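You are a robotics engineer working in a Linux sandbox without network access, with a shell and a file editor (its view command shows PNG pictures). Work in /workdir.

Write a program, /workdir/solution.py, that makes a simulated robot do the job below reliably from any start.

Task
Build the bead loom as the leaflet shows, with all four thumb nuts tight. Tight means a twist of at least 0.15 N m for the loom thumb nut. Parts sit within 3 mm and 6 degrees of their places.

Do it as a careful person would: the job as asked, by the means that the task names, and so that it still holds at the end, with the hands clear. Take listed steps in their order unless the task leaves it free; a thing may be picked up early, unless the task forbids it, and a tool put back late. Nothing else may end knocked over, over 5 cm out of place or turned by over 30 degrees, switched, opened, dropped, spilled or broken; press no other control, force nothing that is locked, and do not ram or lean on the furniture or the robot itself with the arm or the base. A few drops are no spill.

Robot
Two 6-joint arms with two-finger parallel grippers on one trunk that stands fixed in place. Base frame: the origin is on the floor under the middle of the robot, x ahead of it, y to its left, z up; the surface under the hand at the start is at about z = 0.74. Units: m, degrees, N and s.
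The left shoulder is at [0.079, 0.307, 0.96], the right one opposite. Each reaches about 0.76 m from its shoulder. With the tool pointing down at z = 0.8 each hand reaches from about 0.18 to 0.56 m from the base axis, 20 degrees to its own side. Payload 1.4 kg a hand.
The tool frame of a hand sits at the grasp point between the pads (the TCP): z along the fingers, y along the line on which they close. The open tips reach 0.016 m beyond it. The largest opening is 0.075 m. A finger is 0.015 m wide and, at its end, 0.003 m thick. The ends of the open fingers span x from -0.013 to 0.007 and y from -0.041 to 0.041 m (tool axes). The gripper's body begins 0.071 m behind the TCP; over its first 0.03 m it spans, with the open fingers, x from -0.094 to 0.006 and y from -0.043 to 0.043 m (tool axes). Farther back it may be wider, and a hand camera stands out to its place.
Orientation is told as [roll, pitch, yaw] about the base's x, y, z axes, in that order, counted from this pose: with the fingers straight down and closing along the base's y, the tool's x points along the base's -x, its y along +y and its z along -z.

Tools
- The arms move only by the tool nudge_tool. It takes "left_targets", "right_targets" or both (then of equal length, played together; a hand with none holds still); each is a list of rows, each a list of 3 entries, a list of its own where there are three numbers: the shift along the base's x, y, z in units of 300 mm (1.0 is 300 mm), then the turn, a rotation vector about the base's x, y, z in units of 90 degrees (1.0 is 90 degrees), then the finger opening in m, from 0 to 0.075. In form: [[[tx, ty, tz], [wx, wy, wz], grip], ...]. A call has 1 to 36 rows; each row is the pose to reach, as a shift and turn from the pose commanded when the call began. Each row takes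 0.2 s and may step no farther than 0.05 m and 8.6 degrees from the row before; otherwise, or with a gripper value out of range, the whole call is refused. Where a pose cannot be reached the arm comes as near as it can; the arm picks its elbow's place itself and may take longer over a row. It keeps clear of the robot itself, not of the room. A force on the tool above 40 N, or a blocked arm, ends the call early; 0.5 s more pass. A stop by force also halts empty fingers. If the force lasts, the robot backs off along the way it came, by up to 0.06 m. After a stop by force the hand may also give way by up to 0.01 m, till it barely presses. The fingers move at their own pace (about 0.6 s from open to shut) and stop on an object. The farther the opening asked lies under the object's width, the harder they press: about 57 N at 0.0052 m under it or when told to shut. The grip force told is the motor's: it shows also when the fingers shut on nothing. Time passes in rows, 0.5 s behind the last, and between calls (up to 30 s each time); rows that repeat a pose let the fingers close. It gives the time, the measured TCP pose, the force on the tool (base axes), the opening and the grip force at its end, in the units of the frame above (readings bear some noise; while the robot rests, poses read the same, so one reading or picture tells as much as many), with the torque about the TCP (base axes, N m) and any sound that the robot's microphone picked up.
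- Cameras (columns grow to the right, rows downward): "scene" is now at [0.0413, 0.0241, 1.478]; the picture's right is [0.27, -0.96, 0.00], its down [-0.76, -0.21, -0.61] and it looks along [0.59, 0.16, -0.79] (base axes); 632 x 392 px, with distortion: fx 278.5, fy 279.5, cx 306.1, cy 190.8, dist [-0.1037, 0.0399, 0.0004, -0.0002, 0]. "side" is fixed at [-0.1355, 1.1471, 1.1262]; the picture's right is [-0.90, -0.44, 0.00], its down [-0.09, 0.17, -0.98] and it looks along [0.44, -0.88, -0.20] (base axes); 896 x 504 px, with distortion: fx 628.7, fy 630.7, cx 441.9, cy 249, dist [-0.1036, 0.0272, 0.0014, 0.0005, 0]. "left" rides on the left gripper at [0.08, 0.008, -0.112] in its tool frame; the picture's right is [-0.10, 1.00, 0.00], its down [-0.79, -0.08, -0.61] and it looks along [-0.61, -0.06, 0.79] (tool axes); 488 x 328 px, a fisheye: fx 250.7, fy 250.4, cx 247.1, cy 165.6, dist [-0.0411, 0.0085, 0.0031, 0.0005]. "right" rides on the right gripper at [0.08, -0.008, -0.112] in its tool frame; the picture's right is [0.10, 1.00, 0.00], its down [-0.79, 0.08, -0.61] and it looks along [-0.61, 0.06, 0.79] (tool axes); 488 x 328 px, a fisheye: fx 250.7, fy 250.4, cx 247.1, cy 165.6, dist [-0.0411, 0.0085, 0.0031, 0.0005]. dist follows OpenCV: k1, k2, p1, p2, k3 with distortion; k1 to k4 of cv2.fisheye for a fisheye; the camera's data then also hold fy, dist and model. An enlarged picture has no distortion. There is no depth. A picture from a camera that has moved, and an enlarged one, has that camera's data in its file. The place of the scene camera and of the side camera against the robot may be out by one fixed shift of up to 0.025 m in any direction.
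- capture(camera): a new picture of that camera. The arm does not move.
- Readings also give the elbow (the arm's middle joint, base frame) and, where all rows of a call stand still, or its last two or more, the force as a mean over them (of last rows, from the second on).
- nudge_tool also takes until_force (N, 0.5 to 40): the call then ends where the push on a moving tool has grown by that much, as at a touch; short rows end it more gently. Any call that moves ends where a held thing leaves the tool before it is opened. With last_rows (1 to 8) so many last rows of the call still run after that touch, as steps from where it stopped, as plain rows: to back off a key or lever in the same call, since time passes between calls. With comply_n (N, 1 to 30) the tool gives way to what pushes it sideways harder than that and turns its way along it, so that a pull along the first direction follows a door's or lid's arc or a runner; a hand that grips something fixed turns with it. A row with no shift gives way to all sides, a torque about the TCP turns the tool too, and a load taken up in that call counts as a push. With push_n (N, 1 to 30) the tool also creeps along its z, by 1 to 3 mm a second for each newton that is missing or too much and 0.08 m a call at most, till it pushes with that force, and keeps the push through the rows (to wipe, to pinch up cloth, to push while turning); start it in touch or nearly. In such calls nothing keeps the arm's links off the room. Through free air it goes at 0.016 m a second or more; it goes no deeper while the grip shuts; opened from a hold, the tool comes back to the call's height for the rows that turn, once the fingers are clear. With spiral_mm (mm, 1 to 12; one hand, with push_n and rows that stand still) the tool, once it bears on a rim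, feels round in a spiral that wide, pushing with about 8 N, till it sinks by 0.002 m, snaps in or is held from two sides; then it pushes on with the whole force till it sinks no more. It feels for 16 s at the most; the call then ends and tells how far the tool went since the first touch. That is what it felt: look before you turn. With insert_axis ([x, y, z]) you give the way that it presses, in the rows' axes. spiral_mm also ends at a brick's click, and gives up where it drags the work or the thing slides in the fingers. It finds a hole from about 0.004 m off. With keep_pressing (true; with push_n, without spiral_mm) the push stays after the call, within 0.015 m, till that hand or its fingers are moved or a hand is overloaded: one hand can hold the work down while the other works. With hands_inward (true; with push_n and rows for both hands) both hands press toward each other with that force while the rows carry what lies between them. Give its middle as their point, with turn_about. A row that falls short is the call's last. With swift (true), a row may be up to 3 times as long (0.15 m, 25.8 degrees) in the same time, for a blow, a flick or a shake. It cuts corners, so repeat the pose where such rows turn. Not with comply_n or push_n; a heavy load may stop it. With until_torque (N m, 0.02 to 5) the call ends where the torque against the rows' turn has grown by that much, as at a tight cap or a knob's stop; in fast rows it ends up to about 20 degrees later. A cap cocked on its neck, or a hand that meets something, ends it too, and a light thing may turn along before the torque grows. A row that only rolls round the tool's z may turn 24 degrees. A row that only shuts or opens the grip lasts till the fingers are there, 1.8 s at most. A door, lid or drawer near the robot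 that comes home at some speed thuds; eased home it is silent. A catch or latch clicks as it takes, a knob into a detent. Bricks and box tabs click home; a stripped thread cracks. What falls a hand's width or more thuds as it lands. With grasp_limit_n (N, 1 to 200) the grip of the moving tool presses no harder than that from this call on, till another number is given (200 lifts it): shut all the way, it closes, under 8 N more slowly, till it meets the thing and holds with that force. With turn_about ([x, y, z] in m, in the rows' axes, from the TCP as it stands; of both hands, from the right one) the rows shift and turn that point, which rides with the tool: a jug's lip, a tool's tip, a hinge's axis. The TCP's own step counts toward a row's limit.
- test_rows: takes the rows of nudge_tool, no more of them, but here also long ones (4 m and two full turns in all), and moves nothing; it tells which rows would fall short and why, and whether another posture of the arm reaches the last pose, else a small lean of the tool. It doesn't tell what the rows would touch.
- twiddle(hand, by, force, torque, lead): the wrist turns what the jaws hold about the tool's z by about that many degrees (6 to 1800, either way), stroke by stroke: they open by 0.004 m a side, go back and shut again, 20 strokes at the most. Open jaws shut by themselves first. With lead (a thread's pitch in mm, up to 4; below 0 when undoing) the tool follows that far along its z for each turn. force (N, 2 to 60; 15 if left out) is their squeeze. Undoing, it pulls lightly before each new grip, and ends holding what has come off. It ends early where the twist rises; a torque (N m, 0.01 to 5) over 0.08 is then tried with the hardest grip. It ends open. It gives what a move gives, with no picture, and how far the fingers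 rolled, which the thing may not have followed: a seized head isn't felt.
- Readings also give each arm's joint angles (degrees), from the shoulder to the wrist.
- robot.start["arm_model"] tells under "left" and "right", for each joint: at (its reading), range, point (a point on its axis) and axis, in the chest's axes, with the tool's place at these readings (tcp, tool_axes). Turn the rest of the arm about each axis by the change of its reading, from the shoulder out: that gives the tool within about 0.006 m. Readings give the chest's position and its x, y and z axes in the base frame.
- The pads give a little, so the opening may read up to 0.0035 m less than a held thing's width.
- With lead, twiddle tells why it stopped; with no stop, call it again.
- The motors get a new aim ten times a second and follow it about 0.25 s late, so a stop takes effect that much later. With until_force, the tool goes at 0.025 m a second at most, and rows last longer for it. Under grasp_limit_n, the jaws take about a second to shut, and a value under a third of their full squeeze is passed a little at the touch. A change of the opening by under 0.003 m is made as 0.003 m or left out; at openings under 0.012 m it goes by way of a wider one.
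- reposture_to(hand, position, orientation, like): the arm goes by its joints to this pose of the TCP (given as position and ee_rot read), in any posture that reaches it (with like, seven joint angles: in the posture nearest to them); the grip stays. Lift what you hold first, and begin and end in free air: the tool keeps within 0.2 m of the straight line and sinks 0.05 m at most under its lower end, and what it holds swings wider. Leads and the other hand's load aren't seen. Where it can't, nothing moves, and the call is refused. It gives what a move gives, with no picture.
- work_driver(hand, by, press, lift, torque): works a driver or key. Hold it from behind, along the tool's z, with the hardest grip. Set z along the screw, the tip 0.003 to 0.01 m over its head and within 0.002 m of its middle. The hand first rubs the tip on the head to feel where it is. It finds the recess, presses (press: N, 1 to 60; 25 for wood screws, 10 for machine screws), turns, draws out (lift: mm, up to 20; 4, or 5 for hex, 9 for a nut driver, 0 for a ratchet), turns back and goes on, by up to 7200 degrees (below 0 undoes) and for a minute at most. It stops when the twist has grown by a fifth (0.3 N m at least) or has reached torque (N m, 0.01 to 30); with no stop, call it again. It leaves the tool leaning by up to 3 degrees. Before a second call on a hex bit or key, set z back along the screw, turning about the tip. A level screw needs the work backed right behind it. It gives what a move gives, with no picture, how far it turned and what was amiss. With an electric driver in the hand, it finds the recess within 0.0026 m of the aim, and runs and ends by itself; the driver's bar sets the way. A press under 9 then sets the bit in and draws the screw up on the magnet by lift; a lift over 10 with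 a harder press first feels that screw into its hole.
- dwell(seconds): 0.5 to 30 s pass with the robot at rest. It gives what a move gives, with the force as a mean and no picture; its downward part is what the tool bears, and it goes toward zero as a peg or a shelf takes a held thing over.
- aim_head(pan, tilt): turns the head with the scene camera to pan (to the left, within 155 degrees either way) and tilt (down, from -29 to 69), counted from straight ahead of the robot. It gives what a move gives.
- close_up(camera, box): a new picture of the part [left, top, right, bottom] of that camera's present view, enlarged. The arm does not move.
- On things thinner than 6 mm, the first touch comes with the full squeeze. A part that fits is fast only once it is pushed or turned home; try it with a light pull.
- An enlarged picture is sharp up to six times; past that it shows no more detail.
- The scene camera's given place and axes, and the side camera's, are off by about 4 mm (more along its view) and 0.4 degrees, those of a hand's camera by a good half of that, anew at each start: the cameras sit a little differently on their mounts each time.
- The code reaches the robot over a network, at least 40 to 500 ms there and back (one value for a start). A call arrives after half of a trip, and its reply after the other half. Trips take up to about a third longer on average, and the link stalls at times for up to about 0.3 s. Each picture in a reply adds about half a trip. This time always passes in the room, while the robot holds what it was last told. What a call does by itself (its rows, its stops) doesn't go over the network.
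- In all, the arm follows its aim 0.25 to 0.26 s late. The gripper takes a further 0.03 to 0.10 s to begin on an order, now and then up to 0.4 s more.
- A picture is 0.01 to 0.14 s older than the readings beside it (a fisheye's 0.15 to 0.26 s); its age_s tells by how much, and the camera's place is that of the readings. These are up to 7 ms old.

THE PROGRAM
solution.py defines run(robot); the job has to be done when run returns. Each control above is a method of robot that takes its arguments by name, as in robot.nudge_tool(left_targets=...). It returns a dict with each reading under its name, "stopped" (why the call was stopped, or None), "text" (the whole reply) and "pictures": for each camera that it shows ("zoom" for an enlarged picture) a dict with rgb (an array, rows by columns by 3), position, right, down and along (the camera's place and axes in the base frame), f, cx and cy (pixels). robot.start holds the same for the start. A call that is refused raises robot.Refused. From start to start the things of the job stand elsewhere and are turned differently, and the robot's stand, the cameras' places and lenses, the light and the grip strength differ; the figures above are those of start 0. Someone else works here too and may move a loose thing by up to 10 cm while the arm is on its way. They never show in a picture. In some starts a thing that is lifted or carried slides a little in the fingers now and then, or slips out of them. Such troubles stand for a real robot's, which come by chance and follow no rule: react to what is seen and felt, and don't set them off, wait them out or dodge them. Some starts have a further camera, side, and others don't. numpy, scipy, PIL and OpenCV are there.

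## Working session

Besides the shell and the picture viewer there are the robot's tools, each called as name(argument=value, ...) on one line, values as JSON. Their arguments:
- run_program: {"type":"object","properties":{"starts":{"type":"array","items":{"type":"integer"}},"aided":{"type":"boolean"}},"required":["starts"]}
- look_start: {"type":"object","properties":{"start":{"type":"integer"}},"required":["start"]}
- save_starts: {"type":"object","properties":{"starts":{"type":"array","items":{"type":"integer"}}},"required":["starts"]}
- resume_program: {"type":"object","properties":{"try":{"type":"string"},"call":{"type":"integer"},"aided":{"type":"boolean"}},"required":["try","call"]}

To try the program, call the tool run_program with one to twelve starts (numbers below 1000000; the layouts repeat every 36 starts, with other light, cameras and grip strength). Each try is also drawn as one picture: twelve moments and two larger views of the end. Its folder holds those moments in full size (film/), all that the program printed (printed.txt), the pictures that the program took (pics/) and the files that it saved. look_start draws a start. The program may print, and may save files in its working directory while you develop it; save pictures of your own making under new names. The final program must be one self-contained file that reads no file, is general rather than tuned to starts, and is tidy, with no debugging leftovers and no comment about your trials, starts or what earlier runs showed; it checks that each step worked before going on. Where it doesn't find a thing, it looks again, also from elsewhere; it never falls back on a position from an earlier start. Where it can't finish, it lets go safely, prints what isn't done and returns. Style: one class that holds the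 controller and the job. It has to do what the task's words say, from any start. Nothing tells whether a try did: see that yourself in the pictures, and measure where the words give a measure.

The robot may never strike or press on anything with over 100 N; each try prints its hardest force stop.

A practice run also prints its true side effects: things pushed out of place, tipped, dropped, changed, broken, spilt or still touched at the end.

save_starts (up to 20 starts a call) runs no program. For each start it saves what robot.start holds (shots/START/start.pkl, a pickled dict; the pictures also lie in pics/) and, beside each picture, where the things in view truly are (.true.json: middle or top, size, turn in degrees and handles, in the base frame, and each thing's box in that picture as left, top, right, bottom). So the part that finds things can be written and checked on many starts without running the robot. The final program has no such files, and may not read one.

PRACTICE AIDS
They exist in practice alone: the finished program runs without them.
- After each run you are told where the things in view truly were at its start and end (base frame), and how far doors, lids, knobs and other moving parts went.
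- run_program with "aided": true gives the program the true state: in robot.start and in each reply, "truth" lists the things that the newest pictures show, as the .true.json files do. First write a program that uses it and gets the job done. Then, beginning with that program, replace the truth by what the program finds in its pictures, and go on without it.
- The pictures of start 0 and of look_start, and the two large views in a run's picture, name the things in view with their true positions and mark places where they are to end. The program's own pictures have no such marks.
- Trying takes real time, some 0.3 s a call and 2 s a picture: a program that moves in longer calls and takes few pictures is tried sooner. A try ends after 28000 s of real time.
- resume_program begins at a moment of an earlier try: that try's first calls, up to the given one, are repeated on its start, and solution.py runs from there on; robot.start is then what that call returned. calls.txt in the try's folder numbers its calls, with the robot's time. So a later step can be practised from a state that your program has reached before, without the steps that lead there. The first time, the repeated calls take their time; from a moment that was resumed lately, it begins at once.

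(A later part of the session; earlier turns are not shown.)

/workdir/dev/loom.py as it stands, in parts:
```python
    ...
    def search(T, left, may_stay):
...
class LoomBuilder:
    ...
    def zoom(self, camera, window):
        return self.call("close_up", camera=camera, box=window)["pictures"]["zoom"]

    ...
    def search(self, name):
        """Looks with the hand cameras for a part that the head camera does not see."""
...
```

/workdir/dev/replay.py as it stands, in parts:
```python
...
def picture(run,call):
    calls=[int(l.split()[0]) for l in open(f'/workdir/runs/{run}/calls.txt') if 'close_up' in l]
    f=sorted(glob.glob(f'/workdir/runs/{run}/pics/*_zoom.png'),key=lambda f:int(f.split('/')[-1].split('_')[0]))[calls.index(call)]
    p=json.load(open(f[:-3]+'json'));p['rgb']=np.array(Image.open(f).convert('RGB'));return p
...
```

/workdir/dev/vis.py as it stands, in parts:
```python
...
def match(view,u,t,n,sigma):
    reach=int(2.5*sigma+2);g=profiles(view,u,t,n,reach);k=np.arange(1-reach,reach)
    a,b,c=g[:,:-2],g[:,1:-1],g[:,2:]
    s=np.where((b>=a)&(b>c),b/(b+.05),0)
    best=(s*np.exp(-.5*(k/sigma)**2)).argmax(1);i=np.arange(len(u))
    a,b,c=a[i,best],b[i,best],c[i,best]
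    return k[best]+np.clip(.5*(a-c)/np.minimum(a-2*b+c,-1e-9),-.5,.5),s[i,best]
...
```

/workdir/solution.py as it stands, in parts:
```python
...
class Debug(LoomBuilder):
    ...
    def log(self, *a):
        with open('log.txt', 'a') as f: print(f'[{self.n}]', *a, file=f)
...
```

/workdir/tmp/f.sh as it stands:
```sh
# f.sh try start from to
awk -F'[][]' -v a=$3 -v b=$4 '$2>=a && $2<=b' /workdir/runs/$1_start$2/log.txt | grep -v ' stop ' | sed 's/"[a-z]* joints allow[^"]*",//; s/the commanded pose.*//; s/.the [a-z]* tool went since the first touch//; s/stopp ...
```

```bash
cd /workdir; python3 tmp/lg.py 024 | sed 's/stopped in row//g; s/the force on the tool passed its limit at 40 N[^!]*//g; s/<[0-9]* stop [^>]*>//g' | cut -c1-1500
```

```text
== 13 t=1685: nut~L <44 held s0.42 -2 -0 -0 -0 0 0> spo~R rai0L rai1R rol1R rol0L com1Rx com0L blo0L!!!x blo1R blo2Lxxxx blo3R nut0L <407 world s0.53 -2 -0 -2 2 0 -0>!!!! T0#13 nut1R!! T1#13 nut3R T3#13 nut2L T2#13 dis0L <819 held s0.53 -2 0 -1 0 -2 0> <821 held s0.52 -2 0 -1 0 -1 0> <826 held s0.52 -2 -0 -1 0 -2 0>! spo0R
== 16 t=1496: spo~R rai0R rai1Lx rol0L rol1Rx <199 held s0.29 -1 -0 -2 0 0 0> com1R com0L blo1R blo0L! blo2Lx!xx <350 held s0.47 0 0 0 -0 3 -0>xx blo~R(c6) <375 world s0.53 5 2 -1 -0 -1 -0> !!381 the fingers did not close on the block as expected!! {390 gone [(block)] new [block[ 693 -328  749]m0.81]} blo~R(c5)  !!399 the block left the fingers!! {408 new [block[ 440 -246  750. ]m0.98]} blo3R nut1R T1#17 nut0L T0#15 nut3R T3#13 nut2L T2#13 dis0R <837 held s0.53 -0 0 -2 0 -1 0>! spo0R
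== 19 t=1382: spo~R <51 world s0.52 -2 -8 -2 -0 -0 -0> rai0L rai1R rol1R <138 world s0.46 4 -4 -2 0 1 -1> rol0L com0L com1R blo0L!! blo1R blo2L(c5) blo~R(c7) {353 gone [(block)] new [block[ 478.  -280  750. ]m0.93]} blo3R nut0Lxxx T0#13 nut1R T1#13 nut3R T3#13 nut2R <669 world s0.58 -1 1 6 1 -0 -0> !!674 the fingers met something on their way to the nut!! nut2L !!689 the fingers met something on their way to the nut!! nut2R <699 world s0.54 -3 2 6 1 0 0> !!704 the fingers met something on their way to the nut!! nut2R <714 world s0.54 -2 2 8 1 0 0> !!719 the fingers met something on their way to the nut!! nut2R <729 world s0.26 -1 -1 4 1 -0 0> <729 near s0.16 0 0 0 0 -0 -0> !!729 the nut does not lie as it was seen!! nut2R <739 world s0.27 -1 -1 4 1 -0 0> <739 near s0.16 1 2 0 -0 -0 0> !!739 the nut does not lie as it was seen!! {747 gone [(nut)]} nut2R <755 world s0.29 -0 1 5 1 -0 -0> <755 near s0.18 0 -2 0 -0 0 0> !!755 the nut does not lie as it was seen!!
== 3 t=2047: spo~R <45 world s0.56 -2 -4 -0 -1 1 -0> rai1Rxxxxxxxxxxxxxxxx !!156 the rail does not go into its place!! rai1Lx rai0R <209 held s0.5 -1 -0 1 -0 2 -0>xx rol0L <239 world s0.52 5 3 -2 0 1 -0> <248 held s0.46 2 0 -0 0 -0 0> <250 held s0.47 2 0 -0 0 -0 0> <258 held s0.37 2 0 -0 0 -0 0> rol1R(c3)! com0R com1L blo2R blo3L blo1R blo0L nut2R T2#13 nut3L!!!!!x T3#14 nut0R  !!686 the nut left the fingers!! {695 new [nut[ 431 -309  750. ]m0.75]} nut0R <697 world s0.49 -4 -1 2 0 -3 -0> <705 held s0.29 -1 -0 -0 0 0 0>xxxxxxxx!xxxx!xx !!781 the nut does not go into its place!! {793 gone [(nut)] new [nut[ 432.  -306  750. ]m0.77]} nut0R <795 world s0.45 -0 -1 -6 -1 -0 0> <801 held s0.26 1 -0 0 0 0 0> <803 held s0.27 1 -0 0 0 0 0> <811 held s0.27 0 -0 0 0 0 0> {820 gone [(nut, 0)]} nut~L(c5) nut1L T1#14 !!965 no loose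 nut shows!! !!1001 no loose nut shows!! !!1037 no loose nut shows!! nut~L(c10) <1054 near s0.19 -0 -0 -0 -0 0 -1> !!1054 the nut does not lie as it was seen!! {1061 gone [(nut)]}
== 4 t=1357: rai0L rai1R rol0L rol1R!! com0L com1R blo0L blo1R blo3R blo2Lx nut0L T0#13 nut1Rx T1#14 nut3R <532 held s0.43 -3 -0 -1 -0 0 0> <534 held s0.45 -3 0 -1 -0 -0 -0> <539 held s0.42 -3 -0 -1 0 0 0> T3#14 nut2Lxxxxxxxx T2#13 dis0L spo0R
== 5 t=2527: dis~L spo~R <76 held s0.49 -2 0 -0 0 -0 0> rai1L rai0R rol0R(c4) rol~L(c6) rol1L <217 near s0.18 0 -0 0 0 -0 -0> !!217 the roller does not lie as it was seen!! {225 gone [(roller)] new [roller[613 328 764]m0.96]} rol1Lx com1L com0R blo2R blo3L <353 held s0.58 1 0 1 -0 2 0> blo0Lxxxxxxxxxxx <428 held s0.27 -1 -0 -0 0 1 0>!xxxx !!445 the block does not go into its place!! blo0L(c4) <460 near s0.49 0 -0 -0 -0 -0 4>xxxxxxxxxxxxxx blo1R(c5) <552 world s0.53 0 0 5 0 0 -0>x nut3L T3#14 nut2Rx T2#13 nut0R T0#13 nut~L(c11) nut~L(c6) nut1L <917 held s0.35 3 0 1 0 -0 -0> <919 held s0.34 3 0 1 0 0 -0>xxxx <936 held s0.34 3 0 1 0 0 -0>xxxx <954 held s0.34 3 0 1 -0 0 -0>xxxx <971 held s0.33 3 0 1 0 0 -0>xxxx !!986 the nut does not go into its place!! nut1Lxxxxxxxxxxx!xxxx !!1080 the nut does not go into its place!! nut1L <1102 held s0.29 1 0 0 -0 -1 -0> <1104 held s0.28 2 0 0 -0 -1 -0>xxxxxxxx <1138 held s0.29 2 0 0 -0 -2 -0>xxxx <1156 held s0.27 2 0 0 -0 -1 -0>xxxx !!1172 the nut does not go into its place!! nut1Lxxxxxxxxxxx!xxxx !!1263 the nut does not go into its place!! {1275 gone [(nut)] new [nut[478 295 750. ]m0.95]} nut1L T1#13 dis0L <1375 held s0.54 0 0 2 -0 -0 0> spo0R
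== 8 t=1870: spo~R dis~L <76 world s0.52 -3 5 -3 1 0 0> nut~L rai0L <141 world s0.56 0 -5 2 -0 -0 -0>! rai1R rol0Lx rol1R com0L!!!!!x!!!!x!!x!! !!367 the comb does not go into its place!! com1R com0L! blo1R blo0L(c6) blo~R(c6) {513 gone [(block)] new [block[ 479 -280  750. ]m0.97]} blo3R blo~L(c11) <549 held s0.32 -3 0 -0 0 0 0> blo~L(c6) {583 gone [(block)] new [block[500 296 750. ]m0.95]} blo2L nut0L T0#14 nut1R T1#13 nut2L T2#14 nut3R T3#13 dis0L spo0Rxx
== 9 t=655: dis~L <44 world s0.45 -3 3 -6 0 0 0> spo~R <65 world s0.54 1 4 -1 -0 0 -0> rai0L <109 world s0.59 1 -5 3 -0 -0 -0>x rai1R <143 held s0.56 -2 -0 0 0 -1 0> <145 held s0.56 -2 -0 0 0 -1 0> <149 held s0.49 -2 -0 0 0 -1 0> rol0L <167 world s0.22 -2 4 1 -0 0 0> rol1R <195 held s0.42 -2 -0 0 0 -0 -0> <197 held s0.44 -2 -0 0 0 -0 -0> com0L com1R <248 held s0.46 -3 -0 -1 -0 -1 0>! blo0L blo1R blo3R <332 held s0.49 -3 0 -1 -0 2 -0>!! blo~L(c6) !!377 the block met something on its way down!! {389 gone [(block)] new [block[608 430 746]m0.79]} blo~L(c8) !!391 the block does not lie as it was seen!! {399 gone [(block)] new [block[608 430.  746]m0.79]} blo~L(c8) !!401 the block does not lie as it was seen!!           {418 gone [(block)] new [block[608 430.  746]m0.79]} blo~L(c8) <420 world s0.33 4 -1 -1 0 -1 -1> !!420 the block does not lie as it was seen!!    
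```

```bash
cd /workdir; for s in 13 16 19 3 4 5 8 9; do echo "== $s"; awk '/CARRY/{c=$3} /dip/{d=$0} /feel/{f=$3} /sits False/{print c, d, "| feel", f, "|", $0}' runs/024_start$s/log.txt | sed 's/\[0\]   sits False//; s/  */ /g; s/\[ /[/g' | head -9; done
```

```text
== 13
block [281] dip 0 in -2.4 [-2.5 0.4] [-3.9, 2.1, 1.3] | feel 26.8 | [-3.8 1.3 23.1] [0.4 0.4 0.2]
block [286] dip 1 in -3.2 [-0.9 -0.7] [-3.6, 1.1, 2.0] | feel 24.9 | [-2. -0.1 22.1] [-0.3 -0.1 -0.2]
block [291] dip 2 in -2.3 [0.8 -2. ] [1.3, -1.3, 4.0] | feel 26.6 | [0.9 -1.1 23.6] [0.2 0.2 -0.1]
nut [417] dip 0 in -3.6 [-1.2 -0.6] [-1.4, 0.5, 0.9] | feel 7.5 | [-0.1 1.1 5.2] [0. 0.3 0. ]
nut [423] dip 1 in -2.7 [-0. 0.8] [0.7, -0.1, 2.5] | feel 8.4 | [-0.4 0.2 5.3] [-0.2 -0.2 -0. ]
nut [429] dip 2 in -2.9 [0.4 -2.1] [1.1, -0.5, 3.1] | feel 8.2 | [0.7 -2.2 5.6] [0.2 -0.3 0. ]
nut [435] dip 3 in -2.7 [3.1 1.8] [-0.9, 0.4, 2.6] | feel 8.7 | [2.5 0.4 5.6] [-0.5 -0.4 -0. ]
nut [538] dip 0 in -4.1 [-1. -0.7] [-0.5, -0.2, 0.8] | feel 7.0 | [-0.8 -0.8 4.5] [0. 0.4 0. ]
nut [544] dip 1 in -3.7 [-0.2 2. ] [-1.0, -0.7, 1.4] | feel 7.6 | [0.6 0.6 4.8] [0.4 -0.6 0. ]
== 16
block [301] dip 0 in -2.6 [0.7 0.4] [-1.1, 1.0, 2.0] | feel 25.9 | [2.1 -2. 22.9] [-1.3 -0.2 0. ]
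block [337] dip 1 in -5.0 [-1.3 0.2] [0.1, -0.7, 0.7] | feel 5.2 | [-1.3 -0.1 3.4] [-2.6 0.4 -0. ]
dish [841] dip 0 in -4.1 [0. -0.] [0.7, 0.2, 1.8] | feel 5.6 | [0.1 -0.1 3.2] [-0.1 0.1 0. ]
== 19
block [257] dip 0 in -2.9 [-1.2 1.9] [-2.6, 1.1, 1.7] | feel 26.1 | [-2.8 2. 22.7] [-0.1 0.3 0.4]
block [263] dip 1 in -3.3 [-1. 0.5] [-0.5, 1.6, 2.3] | feel 27.5 | [-2.5 1.6 24.2] [0.1 0.6 -0. ]
== 3
roller [281] dip 0 in -4.1 [0.9 1. ] [-1.5, 0.4, -0.2] | feel 20.6 | [1.2 5. 18.5] [0. -0.2 0.2]
nut [563] dip 0 in -2.9 [0.5 -0.4] [-1.7, 0.7, -0.2] | feel 8.4 | [0.4 -0.5 5.7] [0.1 -0.5 -0. ]
nut [568] dip 1 in -2.5 [0. 0.5] [-0.2, -1.4, 2.7] | feel 8.7 | [-0.7 -1.2 5.9] [-0.4 -0.6 0. ]
nut [574] dip 2 in -2.4 [1.4 -2.6] [0.2, 0.7, 3.7] | feel 8.8 | [2. -1.4 5.7] [-0.2 -0.5 0. ]
nut [580] dip 3 in -2.4 [2.7 0.8] [-0.8, 0.1, 2.5] | feel 8.8 | [2.3 -0.9 5.9] [-0.5 -0.5 0. ]
nut [587] dip 4 in -3.0 [-2.5 -0.1] [-1.6, 1.3, 0.6] | feel 8.0 | [-2.4 0.4 5.7] [-0.2 -0.1 0. ]
nut [747] dip 8 in -3.1 [8.3 3.8] [1.9, -0.6, 1.0] | feel 1.6 | [11.3 4. -1.5] [1.1 -2. -0. ]
nut [770] dip 13 in -3.7 [9.1 2.6] [0.8, 0.6, 1.2] | feel 0.6 | [11.8 3.1 -1.9] [0.8 -1.7 -0. ]
== 4
roller [152] dip 0 in -4.1 [-0.1 0.9] [-0.6, -0.3, 0.1] | feel 7.5 | [-0.3 -0.2 5.3] [-0. 0.2 0.4]
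roller [159] dip 1 in -6.8 [-0.5 1.1] [0.0, 0.2, 1.2] | feel 6.7 | [-1.3 -0.1 3.8] [-0. 0.9 0.3]
== 5
block [425] dip 11 in -5.7 [-0.5 3.2] [0.2, 0.1, 0.2] | feel 4.8 | [-1.5 5.1 3.2] [-0.3 0.5 -0.8]
nut [1059] dip 11 in -3.3 [1.7 2.7] [0.1, 0.1, 1.1] | feel 7.3 | [1.7 1.9 5. ] [-0.6 0.1 -0. ]
nut [1242] dip 11 in -4.2 [2.2 3.7] [1.4, -0.2, 0.1] | feel 6.5 | [2.4 3.6 4. ] [0.2 0.2 0. ]
== 8
rail [147] dip 0 in -3.3 [-0.5 0. ] [1.9, -0.3, 2.1] | feel 60.5 | [-1.8 1.7 58.3] [0.2 0.2 0.1]
comb [265] dip 0 in -2.6 [0.7 -1. ] [-0.9, 0.3, -0.3] | feel 11.0 | [1. -0.1 9.2] [-0.2 -0.5 -0.2]
comb [272] dip 1 in -10.2 [-1.4 1.7] [1.2, -1.0, -0.3] | feel 8.1 | [-1.4 0.9 4.4] [-1.1 -0.7 0.1]
comb [279] dip 2 in -6.9 [0.2 0.2] [-1.7, -0.2, -0.9] | feel 6.7 | [-0.5 0.5 3.2] [-0.4 0.7 0.3]
comb [286] dip 3 in -8.9 [0.6 1.6] [1.3, -0.1, 0.4] | feel 6.0 | [-0.6 0.2 3.8] [-0.4 1. -0.3]
comb [296] dip 4 in -3.6 [-2.3 -1.3] [1.9, -0.5, 2.0] | feel 23.1 | [-2.7 -0.4 20.3] [-0.7 0.6 0.1]
comb [306] dip 6 in -5.3 [-0.8 2.6] [-5.7, 2.9, -0.6] | feel 6.7 | [-0.7 1. 4.9] [-0.6 0.1 -0.1]
comb [313] dip 7 in -2.3 [-2.9 -1.7] [1.6, -1.1, 3.0] | feel 25.2 | [-2.9 -0.1 21.2] [-0.1 0.3 0.3]
comb [321] dip 8 in -6.5 [3.1 1. ] [-0.3, -0.4, 0.1] | feel 12.0 | [0.9 1. 9.1] [-0.1 -0.4 -0.2]
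== 9
comb [253] dip 0 in -2.4 [1.8 0.5] [-0.6, -0.5, -0.4] | feel 18.2 | [0.8 1. 14.6] [0.2 0. 0. ]
block [339] dip 0 in -3.7 [0.6 0.6] [0.0, 0.6, 0.9] | feel 24.8 | [1. 2.8 22. ] [0.2 -1. 0.9]
block [345] dip 1 in -3.5 [-0.5 0.4] [0.0, -0.1, -0.1] | feel 24.9 | [1.9 1.5 22. ] [0.3 -0.6 0.3]
```

```bash
cd /workdir; cat > tmp/m5.py <<'EOF'
"""seat attempts: python3 tmp/m5.py 024 kinds [min tries]"""
import sys,glob,re,numpy as np
def nums(s): return np.array(re.findall(r'-?\d+\.?\d*',s),float)
for d in sorted(glob.glob(f'runs/{sys.argv[1]}_start*')):
    n=d.split('start')[1];recs=[]
    for l in open(d+'/log.txt'):
        m=re.match(r'\[(\d+)\]\s+(\S+)(.*)',l)
        if not m: continue
        c,w,rest=m.groups()
        if w=='CARRY': recs.append([rest.split()[0],c,('L' if ' left ' in rest else 'R')+re.search(r'-> (\S)',rest).group(1)+' t'+re.search(r'tilt (\d+)',rest).group(1),[]])
        elif w=='dip': v=nums(rest);recs[-1][3].append(f'({v[2]:.1f},{v[3]:.1f}|{v[1]:.1f})')
        elif w=='sits': v=nums(rest);recs[-1][3][-1]+=f'{"=" if "True" in rest else "!"}[{v[0]:.1f},{v[1]:.1f},{v[2]:.1f}]'
    for k,c,a,ds in recs:
        if k in sys.argv[2].split(',') and len(ds)>=int(sys.argv[3]) and len(ds)<=int(sys.argv[4]): print(n,c,k,a,*ds)
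EOF
python3 tmp/m5.py 024 nut,block 2 10; echo; python3 tmp/m5.py 024 nut,block 1 1 | awk '{print $3,$4,$6}' | tr '\n' ';'
```

```text
13 264 block L0 t5 (-2.5,0.4|-2.4)![-3.8,1.3,23.1] (-0.9,-0.7|-3.2)![-2.0,-0.1,22.1] (0.8,-2.0|-2.3)![0.9,-1.1,23.6] (1.1,1.5|-2.1) (-2.1,-0.0|-4.4)=[-1.6,-1.0,-1.1]
13 340 block L2 t11 (-0.6,0.1|-1.7) (-0.0,0.3|-1.5) (0.6,-2.9|-1.6) (1.8,1.3|-1.5) (-3.0,0.2|-5.8)=[-2.3,-0.6,0.0]
13 405 nut L0 t0 (-1.2,-0.6|-3.6)![-0.1,1.1,5.2] (-0.0,0.8|-2.7)![-0.4,0.2,5.3] (0.4,-2.1|-2.9)![0.7,-2.2,5.6] (3.1,1.8|-2.7)![2.5,0.4,5.6] (-2.0,-1.4|-3.8)=[-2.9,-0.8,-1.9]
13 522 nut R1 t5 (-1.0,-0.7|-4.1)![-0.8,-0.8,4.5] (-0.2,2.0|-3.7)![0.6,0.6,4.8] (0.6,-1.9|-4.6)=[1.2,-1.4,-0.5]
16 287 block L0 t10 (0.7,0.4|-2.6)![2.1,-2.0,22.9] (-0.9,-0.1|-2.4)=[0.1,1.9,0.3]
16 318 block L2 t24 (1.5,-1.6|1.4) (-1.3,0.2|-5.0)![-1.3,-0.1,3.4] (-0.6,-1.9|1.2) (4.5,-0.8|2.5) (-1.9,0.0|-1.1) (4.5,-2.9|-0.5) (-0.5,2.7|-6.0)=[-1.1,0.2,2.6]
19 244 block L0 t0 (-1.2,1.9|-2.9)![-2.8,2.0,22.7] (-1.0,0.5|-3.3)![-2.5,1.6,24.2] (0.5,-1.3|-3.7)=[1.0,-0.9,-1.1]
19 377 nut L0 t0 (0.2,-0.1|-0.8) (1.4,1.0|-2.1) (0.2,-1.9|-0.9) (1.7,1.5|-3.5)=[1.7,0.5,1.0]
3 551 nut L3 t0 (0.5,-0.4|-2.9)![0.4,-0.5,5.7] (0.0,0.5|-2.5)![-0.7,-1.2,5.9] (1.4,-2.6|-2.4)![2.0,-1.4,5.7] (2.7,0.8|-2.4)![2.3,-0.9,5.9] (-2.5,-0.1|-3.0)![-2.4,0.4,5.7] (1.4,-1.8|-2.1) (-0.7,3.0|-5.0)=[-1.3,0.8,-0.3]
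4 300 block L2 t24 (-0.5,-0.7|-1.8) (-1.6,1.4|-5.7)=[-0.7,-0.5,-0.6]
4 422 nut R1 t0 (1.4,-0.3|-2.2) (0.5,-0.1|-6.4)=[0.8,-0.9,-0.5]
4 620 nut L2 t39 (0.7,-0.2|-0.3) (0.5,0.1|-0.5) (-1.7,-2.1|-0.2) (2.0,1.4|-0.5) (-2.7,-0.3|-0.3) (2.9,-2.2|-0.3) (-0.7,2.3|0.1) (-0.9,-1.6|-0.2) (2.7,2.1|-5.4)=[1.0,3.8,1.0]
5 541 block R1 t45 (-0.2,1.0|-2.2) (-0.5,-0.8|-2.4)=[-0.2,-0.3,1.2]
5 668 nut R2 t5 (0.3,0.6|-1.8) (-0.3,0.8|-3.8)=[0.4,-0.1,0.6]
9 322 block R3 t25 (0.6,0.6|-3.7)![1.0,2.8,22.0] (-0.5,0.4|-3.5)![1.9,1.5,22.0] (0.6,-2.1|-3.5)=[3.7,-0.5,-0.9]

block R1 (0.3,-0.8|-2.8)=[0.1,0.8,-0.6];block R3 (-0.6,0.5|-4.8)=[-0.1,0.6,1.0];nut R3 (-1.1,0.5|-6.0)=[0.3,-0.0,-0.1];nut L2 (-0.4,0.7|-5.8)=[-0.2,-0.4,-0.7];block R1 (0.2,-0.4|-2.9)=[0.0,0.1,-0.8];block R3 (0.4,0.4|-4.5)=[-0.4,0.5,-0.1];nut R1 (-1.5,0.3|-5.6)=[-1.1,0.7,-1.4];nut L0 (0.2,1.1|-5.4)=[0.4,-0.5,-0.7];nut R3 (-0.9,-0.3|-4.7)=[-0.4,-0.2,0.9];nut L2 (-0.2,0.4|-2.7)=[0.1,0.4,0.6];block R1 (-0.7,-0.6|-5.4)=[-0.4,0.1,-0.7];block L2 (-0.9,0.1|-4.6)=[1.2,0.3,0.1];block R3 (-0.3,0.4|-4.2)=[-0.5,0.2,-1.0];nut R1 (-0.6,0.2|-4.8)=[-0.5,0.2,-0.6];nut R3 (-0.6,-1.9|-4.9)=[-0.3,-0.1,-0.2];block R2 (0.1,-0.4|-5.4)=[0.1,-0.1,1.5];block L3 (1.0,-0.1|-3.9)=[0.3,-1.9,-0.7];block R1 (-0.2,1.4|-4.0)=[0.1,0.8,1.1];block L0 (0.5,1.0|-3.1)=[1.3,0.2,-0.0];nut R2 (-0.1,1.0|-3.4)=[0.4,-0.9,-1.0];nut R0 (0.9,0.1|-5.5)=[1.2,0.8,1.6];nut L1 (-0.3,-0.0|-5.2)=[0.7,0.7,-1.4];block L0 (-0.0,-0.2|-4.1)=[-0.5,-0.3,-0.6];block R1 (-0.0,-0.7|-6.3)=[0.4,1.0,-0.5];block R3 (-0.3,0.6|-3.3)=[-0.2,1.0,-0.7];nut L0 (-0.1,-0.2|-5.3)=[0.7,-0.6,0.2];nut R3 (0.4,0.9|-3.9)=[1.8,0.1,-1.0];block R2 (0.2,-0.1|-6.2)=[0.2,0.6,-0.5];block L3 (0.1,0.3|-4.0)=[-0.3,1.0,0.5];nut L3 (0.8,-1.0|-2.3)=[0.7,0.4,-0.6];nut R0 (-0.1,0.3|-3.2)=[0.5,0.1,-0.1];nut L1 (0.4,0.0|-3.7)=[-0.3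,0.1,-0.8];block R1 (0.1,0.3|-5.4)=[0.2,1.0,-1.4];block L0 (1.0,-0.2|-5.1)=[1.1,-0.1,-0.5];block R3 (-0.6,1.3|-3.1)=[-0.2,-0.1,-1.0];block L2 (-0.9,0.4|-3.5)=[-0.7,0.8,-0.3];nut L0 (-0.2,-1.1|-4.6)=[0.9,-1.1,1.3];nut R1 (-0.4,0.7|-2.8)=[0.6,-1.5,-1.5];nut L2 (0.4,0.4|-4.2)=[-0.2,-0.2,1.0];nut R3 (0.4,0.3|-2.9)=[1.2,-0.4,-0.1];block L0 (-0.7,1.2|-5.0)=[-0.2,1.8,1.9];block R1 (-0.5,-0.2|-2.8)=[-0.2,-0.5,0.1];
```

```bash
cd /workdir; bash tmp/f.sh 024 5 855 925 | cut -c1-170; ls runs/024_start5/v0{8[6-9],9[01]}*.jpg | tr '\n' ' '; cat tmp/crop.py
```

```text
[861] SURVEY t 1633 16 base [467.4 65.2 747.9] [-0.9 -0.1 89.9] gone [] new []
[861] CARRY nut [494.3 503. 754. ] -> [473.1 296. 760.8] left cost 11.2 tilt 40 grasp [-8.8 0. -5.8] q [44. 60. 82. 38. -40. 92.] [-10. 31. 134. -26. 30. 29.]
[863] held s0.60 n55 [0.1 -0. -0.6 0. 0. 0. ]
[863] world s0.51 n301 [0.6 -3.6 -2.2 0.1 0.3 -0.3]
[863] near s0.51 n59 [-0.1 0.8 -0.2 -0. 0.1 0. ]
[864] settle 1 [-0.9 -0.4 0. -0. -0.3 0.1]
[865] feel 2.8 [0.7 0.8 2.8 -0.1 -0.1 -0.1] [-1.2, -0.5, 1.7]
[869] settle 4 [1. 1.2 2.7 0. -0.2 0.1]
[870] shut [0.0189]
[873] held s0.46 n62 [-1. -0.1 -0.1 0. -0.1 0. ]
[873] world s0.55 n204 [-2. 2.7 0.1 -0.1 0.3 0.3]
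[875] feel 0.2 [3. -1. 0.7 0.1 -0.5 0.1] [0.0, 1.0, 0.5]
[885] SURVEY t 1677 16 base [467.4 65.2 747.8] [-0.9 -0.1 89.9] gone [] new []
[885] CARRY nut [473.1 296. 760.8] -> [478.5 302.6 752.4] left cost 6.2 tilt 21 grasp [-14.4 0. 11.8] q [10. 63. 61. 67. -19. 17.] [16. 39. 115. 10. -51. -67.]
[887] world s0.53 n279 [-1.9 -0.5 0.5 0.5 0.9 -0.1]
[887] near s0.45 n44 [1.2 -2. 0.2 0.3 -0.5 0.4]
[889] settle 2 [0.7 0.2 -1.2 0.1 -0.1 -0.1]
[890] feel -0.2 [-1.2 -1.3 0. -0.2 0.2 0.1] [-4.0, -0.7, 1.3]
[891] settle 1 [-0.5 1.3 -1.3 0.1 0.2 0.2]
[892] shut [0.0189]
[895] held s0.39 n57 [-0.8 -0.1 -0.1 0.1 -0. -0. ]
[895] world s0.44 n150 [0.5 1.4 -2.4 -0.2 -0. -0. ]
[897] feel 2.3 [-0.5 0.8 2.4 -0.1 0.1 0. ] [-0.3, -0.2, 1.4]
[907] SURVEY t 1715 16 base [467.5 65.2 747.8] [-0.9 -0.1 89.9] gone [] new []
[907] CARRY nut [478.5 302.6 752.4] -> 1 left cost 0.1 tilt 13 grasp [-3.3 0. 19.6] q [-8. 57. 71. 59. 11. -36.] [-25. 26. 106. 49. -10. -94.]
[909] world s0.49 n213 [-0.3 0.6 0.7 0.8 0.4 -0.3]
[909] near s0.44 n57 [0.1 1.8 -0.2 -0.2 0.3 0.4]
[911] settle 2 [-0.2 -0.1 -0.8 -0.2 0.2 -0.2]
[912] feel -2.3 [-1.5 0.2 -2.5 0.1 0.3 0.1] [1.2, -0.5, 0.2]
[913] settle 1 [0.1 0.4 0.6 0.1 0. 0.2]
[914] shut [0.02]
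[917] held s0.35 n70 [2.9 0. 0.6 0. -0. -0. ]
[917] world s0.50 n216 [-0.1 -0.3 -1.1 -0.2 0.1 -0.1]
[919] held s0.34 n69 [2.6 0. 0.6 0. 0.2 -0. ]
[919] world s0.47 n211 [-0.2 -0.9 -0.2 0. 0. -0. ]
[920] settle 1 [0.2 -0.1 0.4 0.1 -0.1 -0.1]
[921] dip 0 ON 2.9 [0.4 -0.2] [0.4, 0.2, 6.2]
[924] settle 2 [-0.4 0.4 0.7 -0.1 -0.1 -0. ]
[925] dip 1 ON 3.0 [-1.6 1.5] [-0.1, -0.7, 7.7]

runs/024_start5/v0863.jpg runs/024_start5/v0873.jpg runs/024_start5/v0887.jpg runs/024_start5/v0895.jpg runs/024_start5/v0909.jpg runs/024_start5/v0917.jpg runs/024_start5/v0919.jpg import sys;from PIL import Image
# crop.py out scale x0,y0,x1,y1 cols files...
out,k,box,cols=sys.argv[1],float(sys.argv[2]),sys.argv[3],int(sys.argv[4])
ims=[Image.open(f).convert('RGB') for f in sys.argv[5:]]
if box!='-': ims=[i.crop(tuple(map(int,box.split(',')))) for i in ims]
ims=[i.resize((int(i.width*k),int(i.height*k)),Image.LANCZOS) for i in ims]
w,h=max(i.width for i in ims),max(i.height for i in ims)
M=Image.new('RGB',(w*cols,h*((len(ims)+cols-1)//cols)))
for j,i in enumerate(ims): M.paste(i,(j%cols*w,j//cols*h))
M.save(out)
```

```bash
cd /workdir; cat > tmp/raw.py <<'EOF'
"""raw.py out scale box|- cols run:call ... : raw hand pictures ('+' after call = annotated)"""
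import sys,glob,subprocess
fs=[]
for a in sys.argv[5:]:
    run,c=a.split(':')
    if c.endswith('+'): fs.append(f'runs/{run}/v{int(c[:-1]):04d}.jpg');continue
    calls=[int(l.split()[0]) for l in open(f'runs/{run}/calls.txt') if 'close_up' in l]
    fs.append(sorted(glob.glob(f'runs/{run}/pics/*_zoom.png'),key=lambda f:int(f.split('/')[-1].split('_')[0]))[calls.index(int(c))])
subprocess.run(['python3','tmp/crop.py',*sys.argv[1:5],*fs])
EOF
r=024_start5; python3 tmp/raw.py tmp/a.png 2 144,150,344,400 4 $r:863 $r:873 $r:887 $r:895 $r:909 $r:909+ $r:919 $r:919+
```

```text
(no output)
```

View /workdir/tmp/a.png

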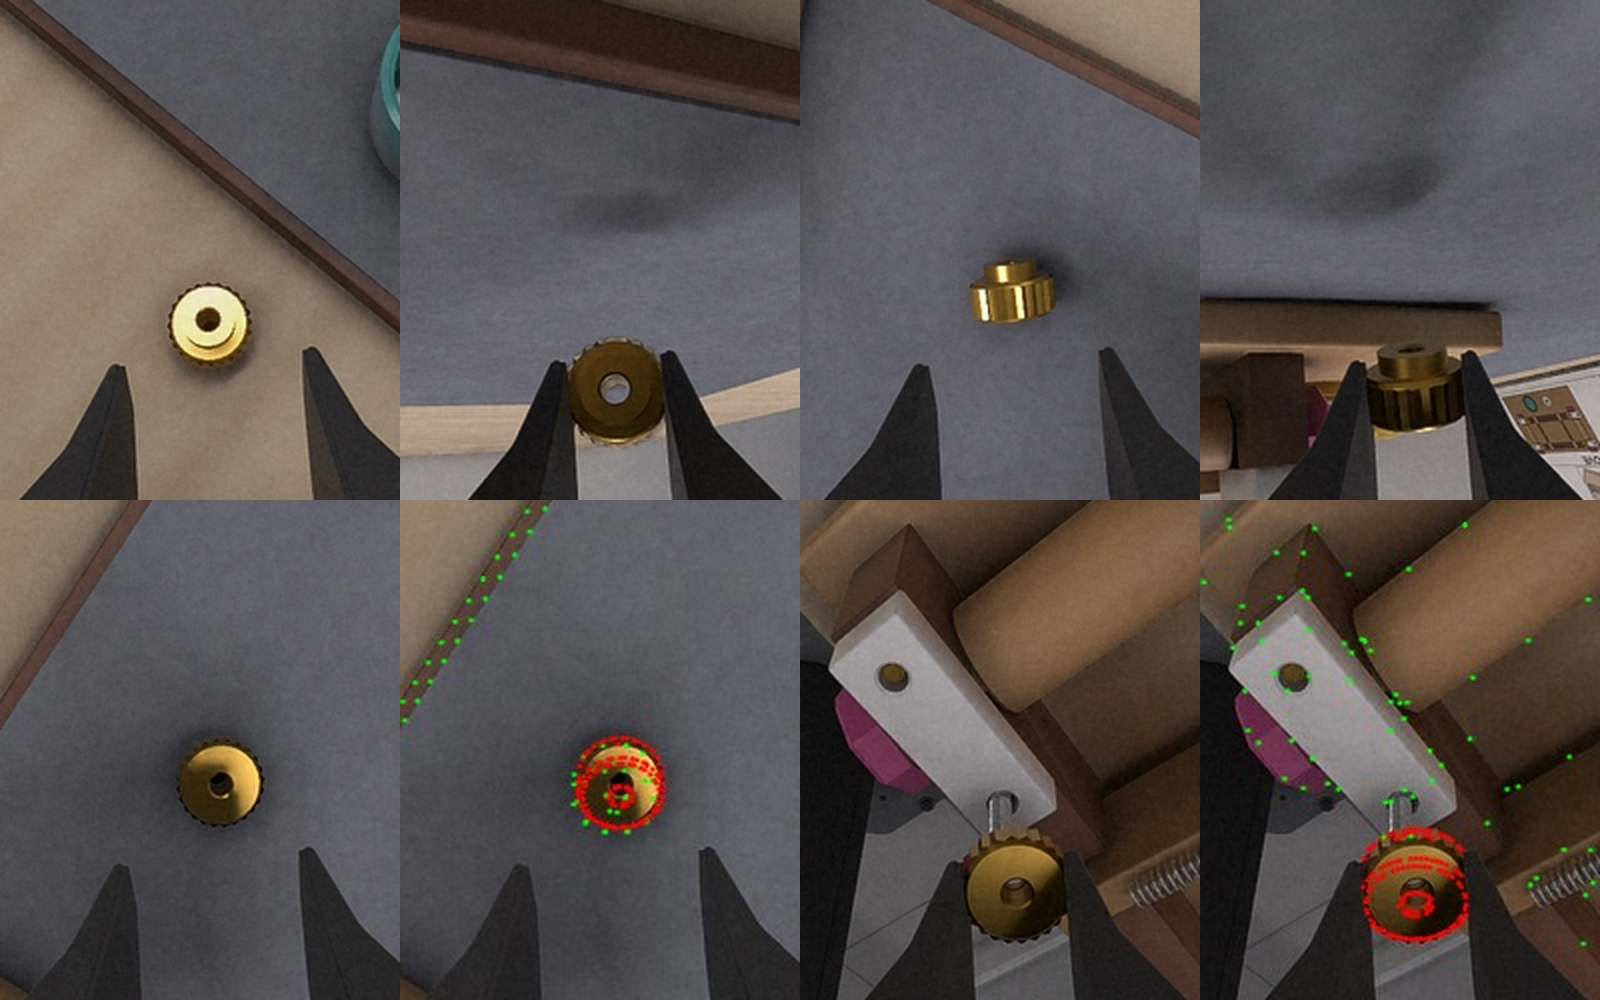

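```bash
cd /workdir; bash tmp/f.sh 024 3 678 712 | cut -c1-170;  bash tmp/f.sh 024 3 793 822 | cut -c1-170; r=024_start3; python3 tmp/raw.py tmp/a.png 2 144,150,344,400 4 $r:680 $r:697 $r:697+ $r:705 $r:705+ $r:795 $r:803 $r:811+
```

```text
[679] SURVEY t 1219 16 base [436.3 9.5 749.9] [0.9 0. 89.3] gone [] new []
[679] CARRY nut [440.2 -300.6 750. ] -> 0 right cost 0.0 tilt 0 grasp [-1.5 0. 20. ] q [-4. 47. 87. 43. -0. -27.] [30. 39. 86. 53. 0. -32.]
[681] held s0.49 n56 [-0. 0.1 0. -0. 0. -0. ]
[681] world s0.48 n219 [-0.8 -0.3 0.2 0.1 0.8 -0.4]
[681] near s0.54 n56 [0.4 0.1 0. -0.2 -0.4 0. ]
[683] settle 2 [-0.5 0.1 -1.7 -0.2 0.1 -0. ]
[684] feel 1.1 [0.4 -0.4 1.1 0. -0.1 -0.1] [0.9, 0.6, 0.4]
[684] settle 0 [0.4 -0.4 1.1 0. -0.1 -0.1]
[685] shut [0.0192]
[686] SETBACK RuntimeError('the nut left the fingers')
[695] SURVEY t 1242 16 base [436.3 9.4 749.9] [0.9 0. 89.3] gone [] new ['nut[431.9 -309.5 750. ]m0.75']
[695] CARRY nut [431.9 -309.5 750. ] -> 0 right cost 0.0 tilt 0 grasp [-1.5 0. 20. ] q [4. 39. 102. 36. -0. 85.] [30. 39. 86. 53. 0. -32.]
[697] world s0.49 n224 [-3.9 -1.2 1.8 0.4 -2.8 -0.5]
[697] near s0.42 n56 [-0.4 -0.5 0. 0.8 0.2 0. ]
[699] settle 2 [-0.9 0.1 -1. 0.1 0.3 0.1]
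[700] feel -0.6 [-2.5 -1. -0.7 0.1 0.4 -0.2] [-0.1, -0.1, 0.3]
[701] settle 1 [0.9 -0.3 -0.3 -0.3 -0.1 0. ]
[702] shut [0.0207]
[705] held s0.29 n67 [-1.2 -0.3 -0.3 0.1 0.2 0. ]
[705] world s0.50 n201 [0. -1. -0.6 0. 0.5 0.2]
[707] held s0.31 n67 [-1.3 -0.3 -0.3 0.1 0.1 0. ]
[707] world s0.49 n186 [-0.3 1.6 0.1 0. 0. 0.2]
[711] settle 4 [-1.6 -0.3 -0.7 -0.2 0.2 0.2]
[712] dip 0 ON 1.0 [-0.5 -0. ] [0.7, -1.2, 3.6]

[793] SURVEY t 1377 16 base [436.3 9.5 749.9] [0.8 0. 89.3] gone [('nut', None)] new ['nut[432. -306.8 750. ]m0.77']
[793] CARRY nut [432. -306.8 750. ] -> 0 right cost 0.0 tilt 0 grasp [-1.5 0. 20. ] q [-8. 40. 101. 36. -0. -83.] [30. 39. 86. 53. 0. -32.]
[795] world s0.45 n207 [-0.3 -1.3 -6. -1.2 -0.2 0.2]
[795] near s0.35 n53 [0.3 1.5 -0.1 -0.8 -0.1 -0. ]
[796] settle 1 [-0. 0.5 -0.8 -0. -0.1 -0.3]
[797] feel 1.7 [-0.2 0.4 1.7 -0.2 0.4 -0.1] [0.8, -0.8, 2.4]
[797] settle 0 [-0.2 0.4 1.7 -0.2 0.4 -0.1]
[798] shut [0.0205]
[801] held s0.26 n66 [1.2 -0.1 0.3 0. 0.5 0. ]
[801] world s0.49 n203 [-0.2 -0.7 0.2 0.1 0.5 0.3]
[803] held s0.27 n66 [1.1 -0.2 0.3 0.1 0.1 0. ]
[803] world s0.50 n198 [0.1 1. -0.6 -0.1 -0. 0.1]
[807] settle 4 [1.1 -0.6 0.8 -0. 0. -0.1]
[808] dip 0 in -5.5 [0.9 0.1] [-0.3, 0.1, 0.6]
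[810] feel 4.2 [0.3 -0. 4.2 0.2 -0.3 -0.1] [1.6, 0.1, 5.0]
[811] held s0.27 n67 [0.5 -0.2 0.1 0.1 0.1 0. ]
[811] world s0.50 n180 [0.6 -0.7 -0.2 -0. -0. -0.1]
[820] SURVEY t 1419 15 base [436.4 9.4 749.9] [0.8 -0. 89.3] gone [('nut', 0)] new []
[820] CARRY nut [380.9 435.8 750.8] -> [439.6 378.5 751.2] left cost 5.0 tilt 30 grasp [-11.6 0. 14.5] q [36. 63. 72. 66. -22. 45.] [-5. 41. 108. 19. 48. 73.]
[822] world s0.46 n164 [1.4 -2.6 1.2 -0.6 -0.5 -0. ]
[822] near s0.39 n37 [-1.9 0.6 0.1 -0.6 0. 0.4]
Traceback (most recent call last):
  File "/workdir/tmp/raw.py", line 8, in <module>
    fs.append(sorted(glob.glob(f'runs/{run}/pics/*_zoom.png'),key=lambda f:int(f.split('/')[-1].split('_')[0]))[calls.index(int(c))])
                                                                                                                ~~~~~~~~~~~^^^^^^^^
ValueError: 680 is not in list
```

View /workdir/tmp/a.png

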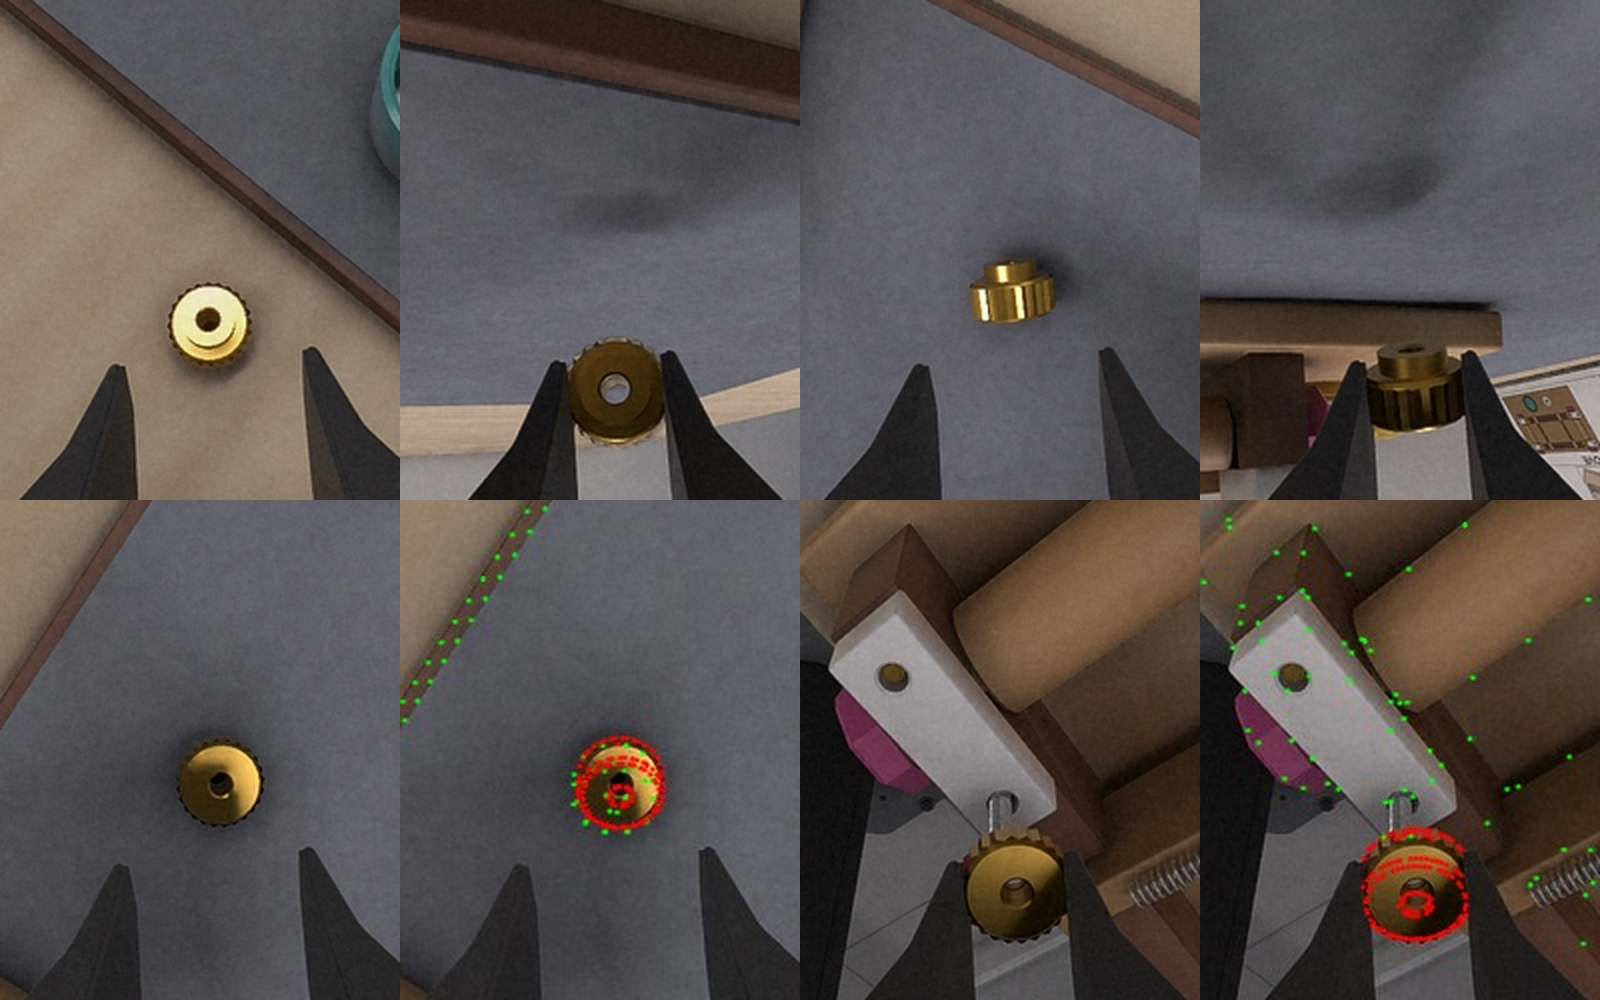

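```bash
cd /workdir; r=024_start3; python3 tmp/raw.py tmp/a.png 1.6 164,190,324,400 6 $r:681 $r:697 $r:705 $r:795 $r:803 $r:811
```

```text
(no output)
```

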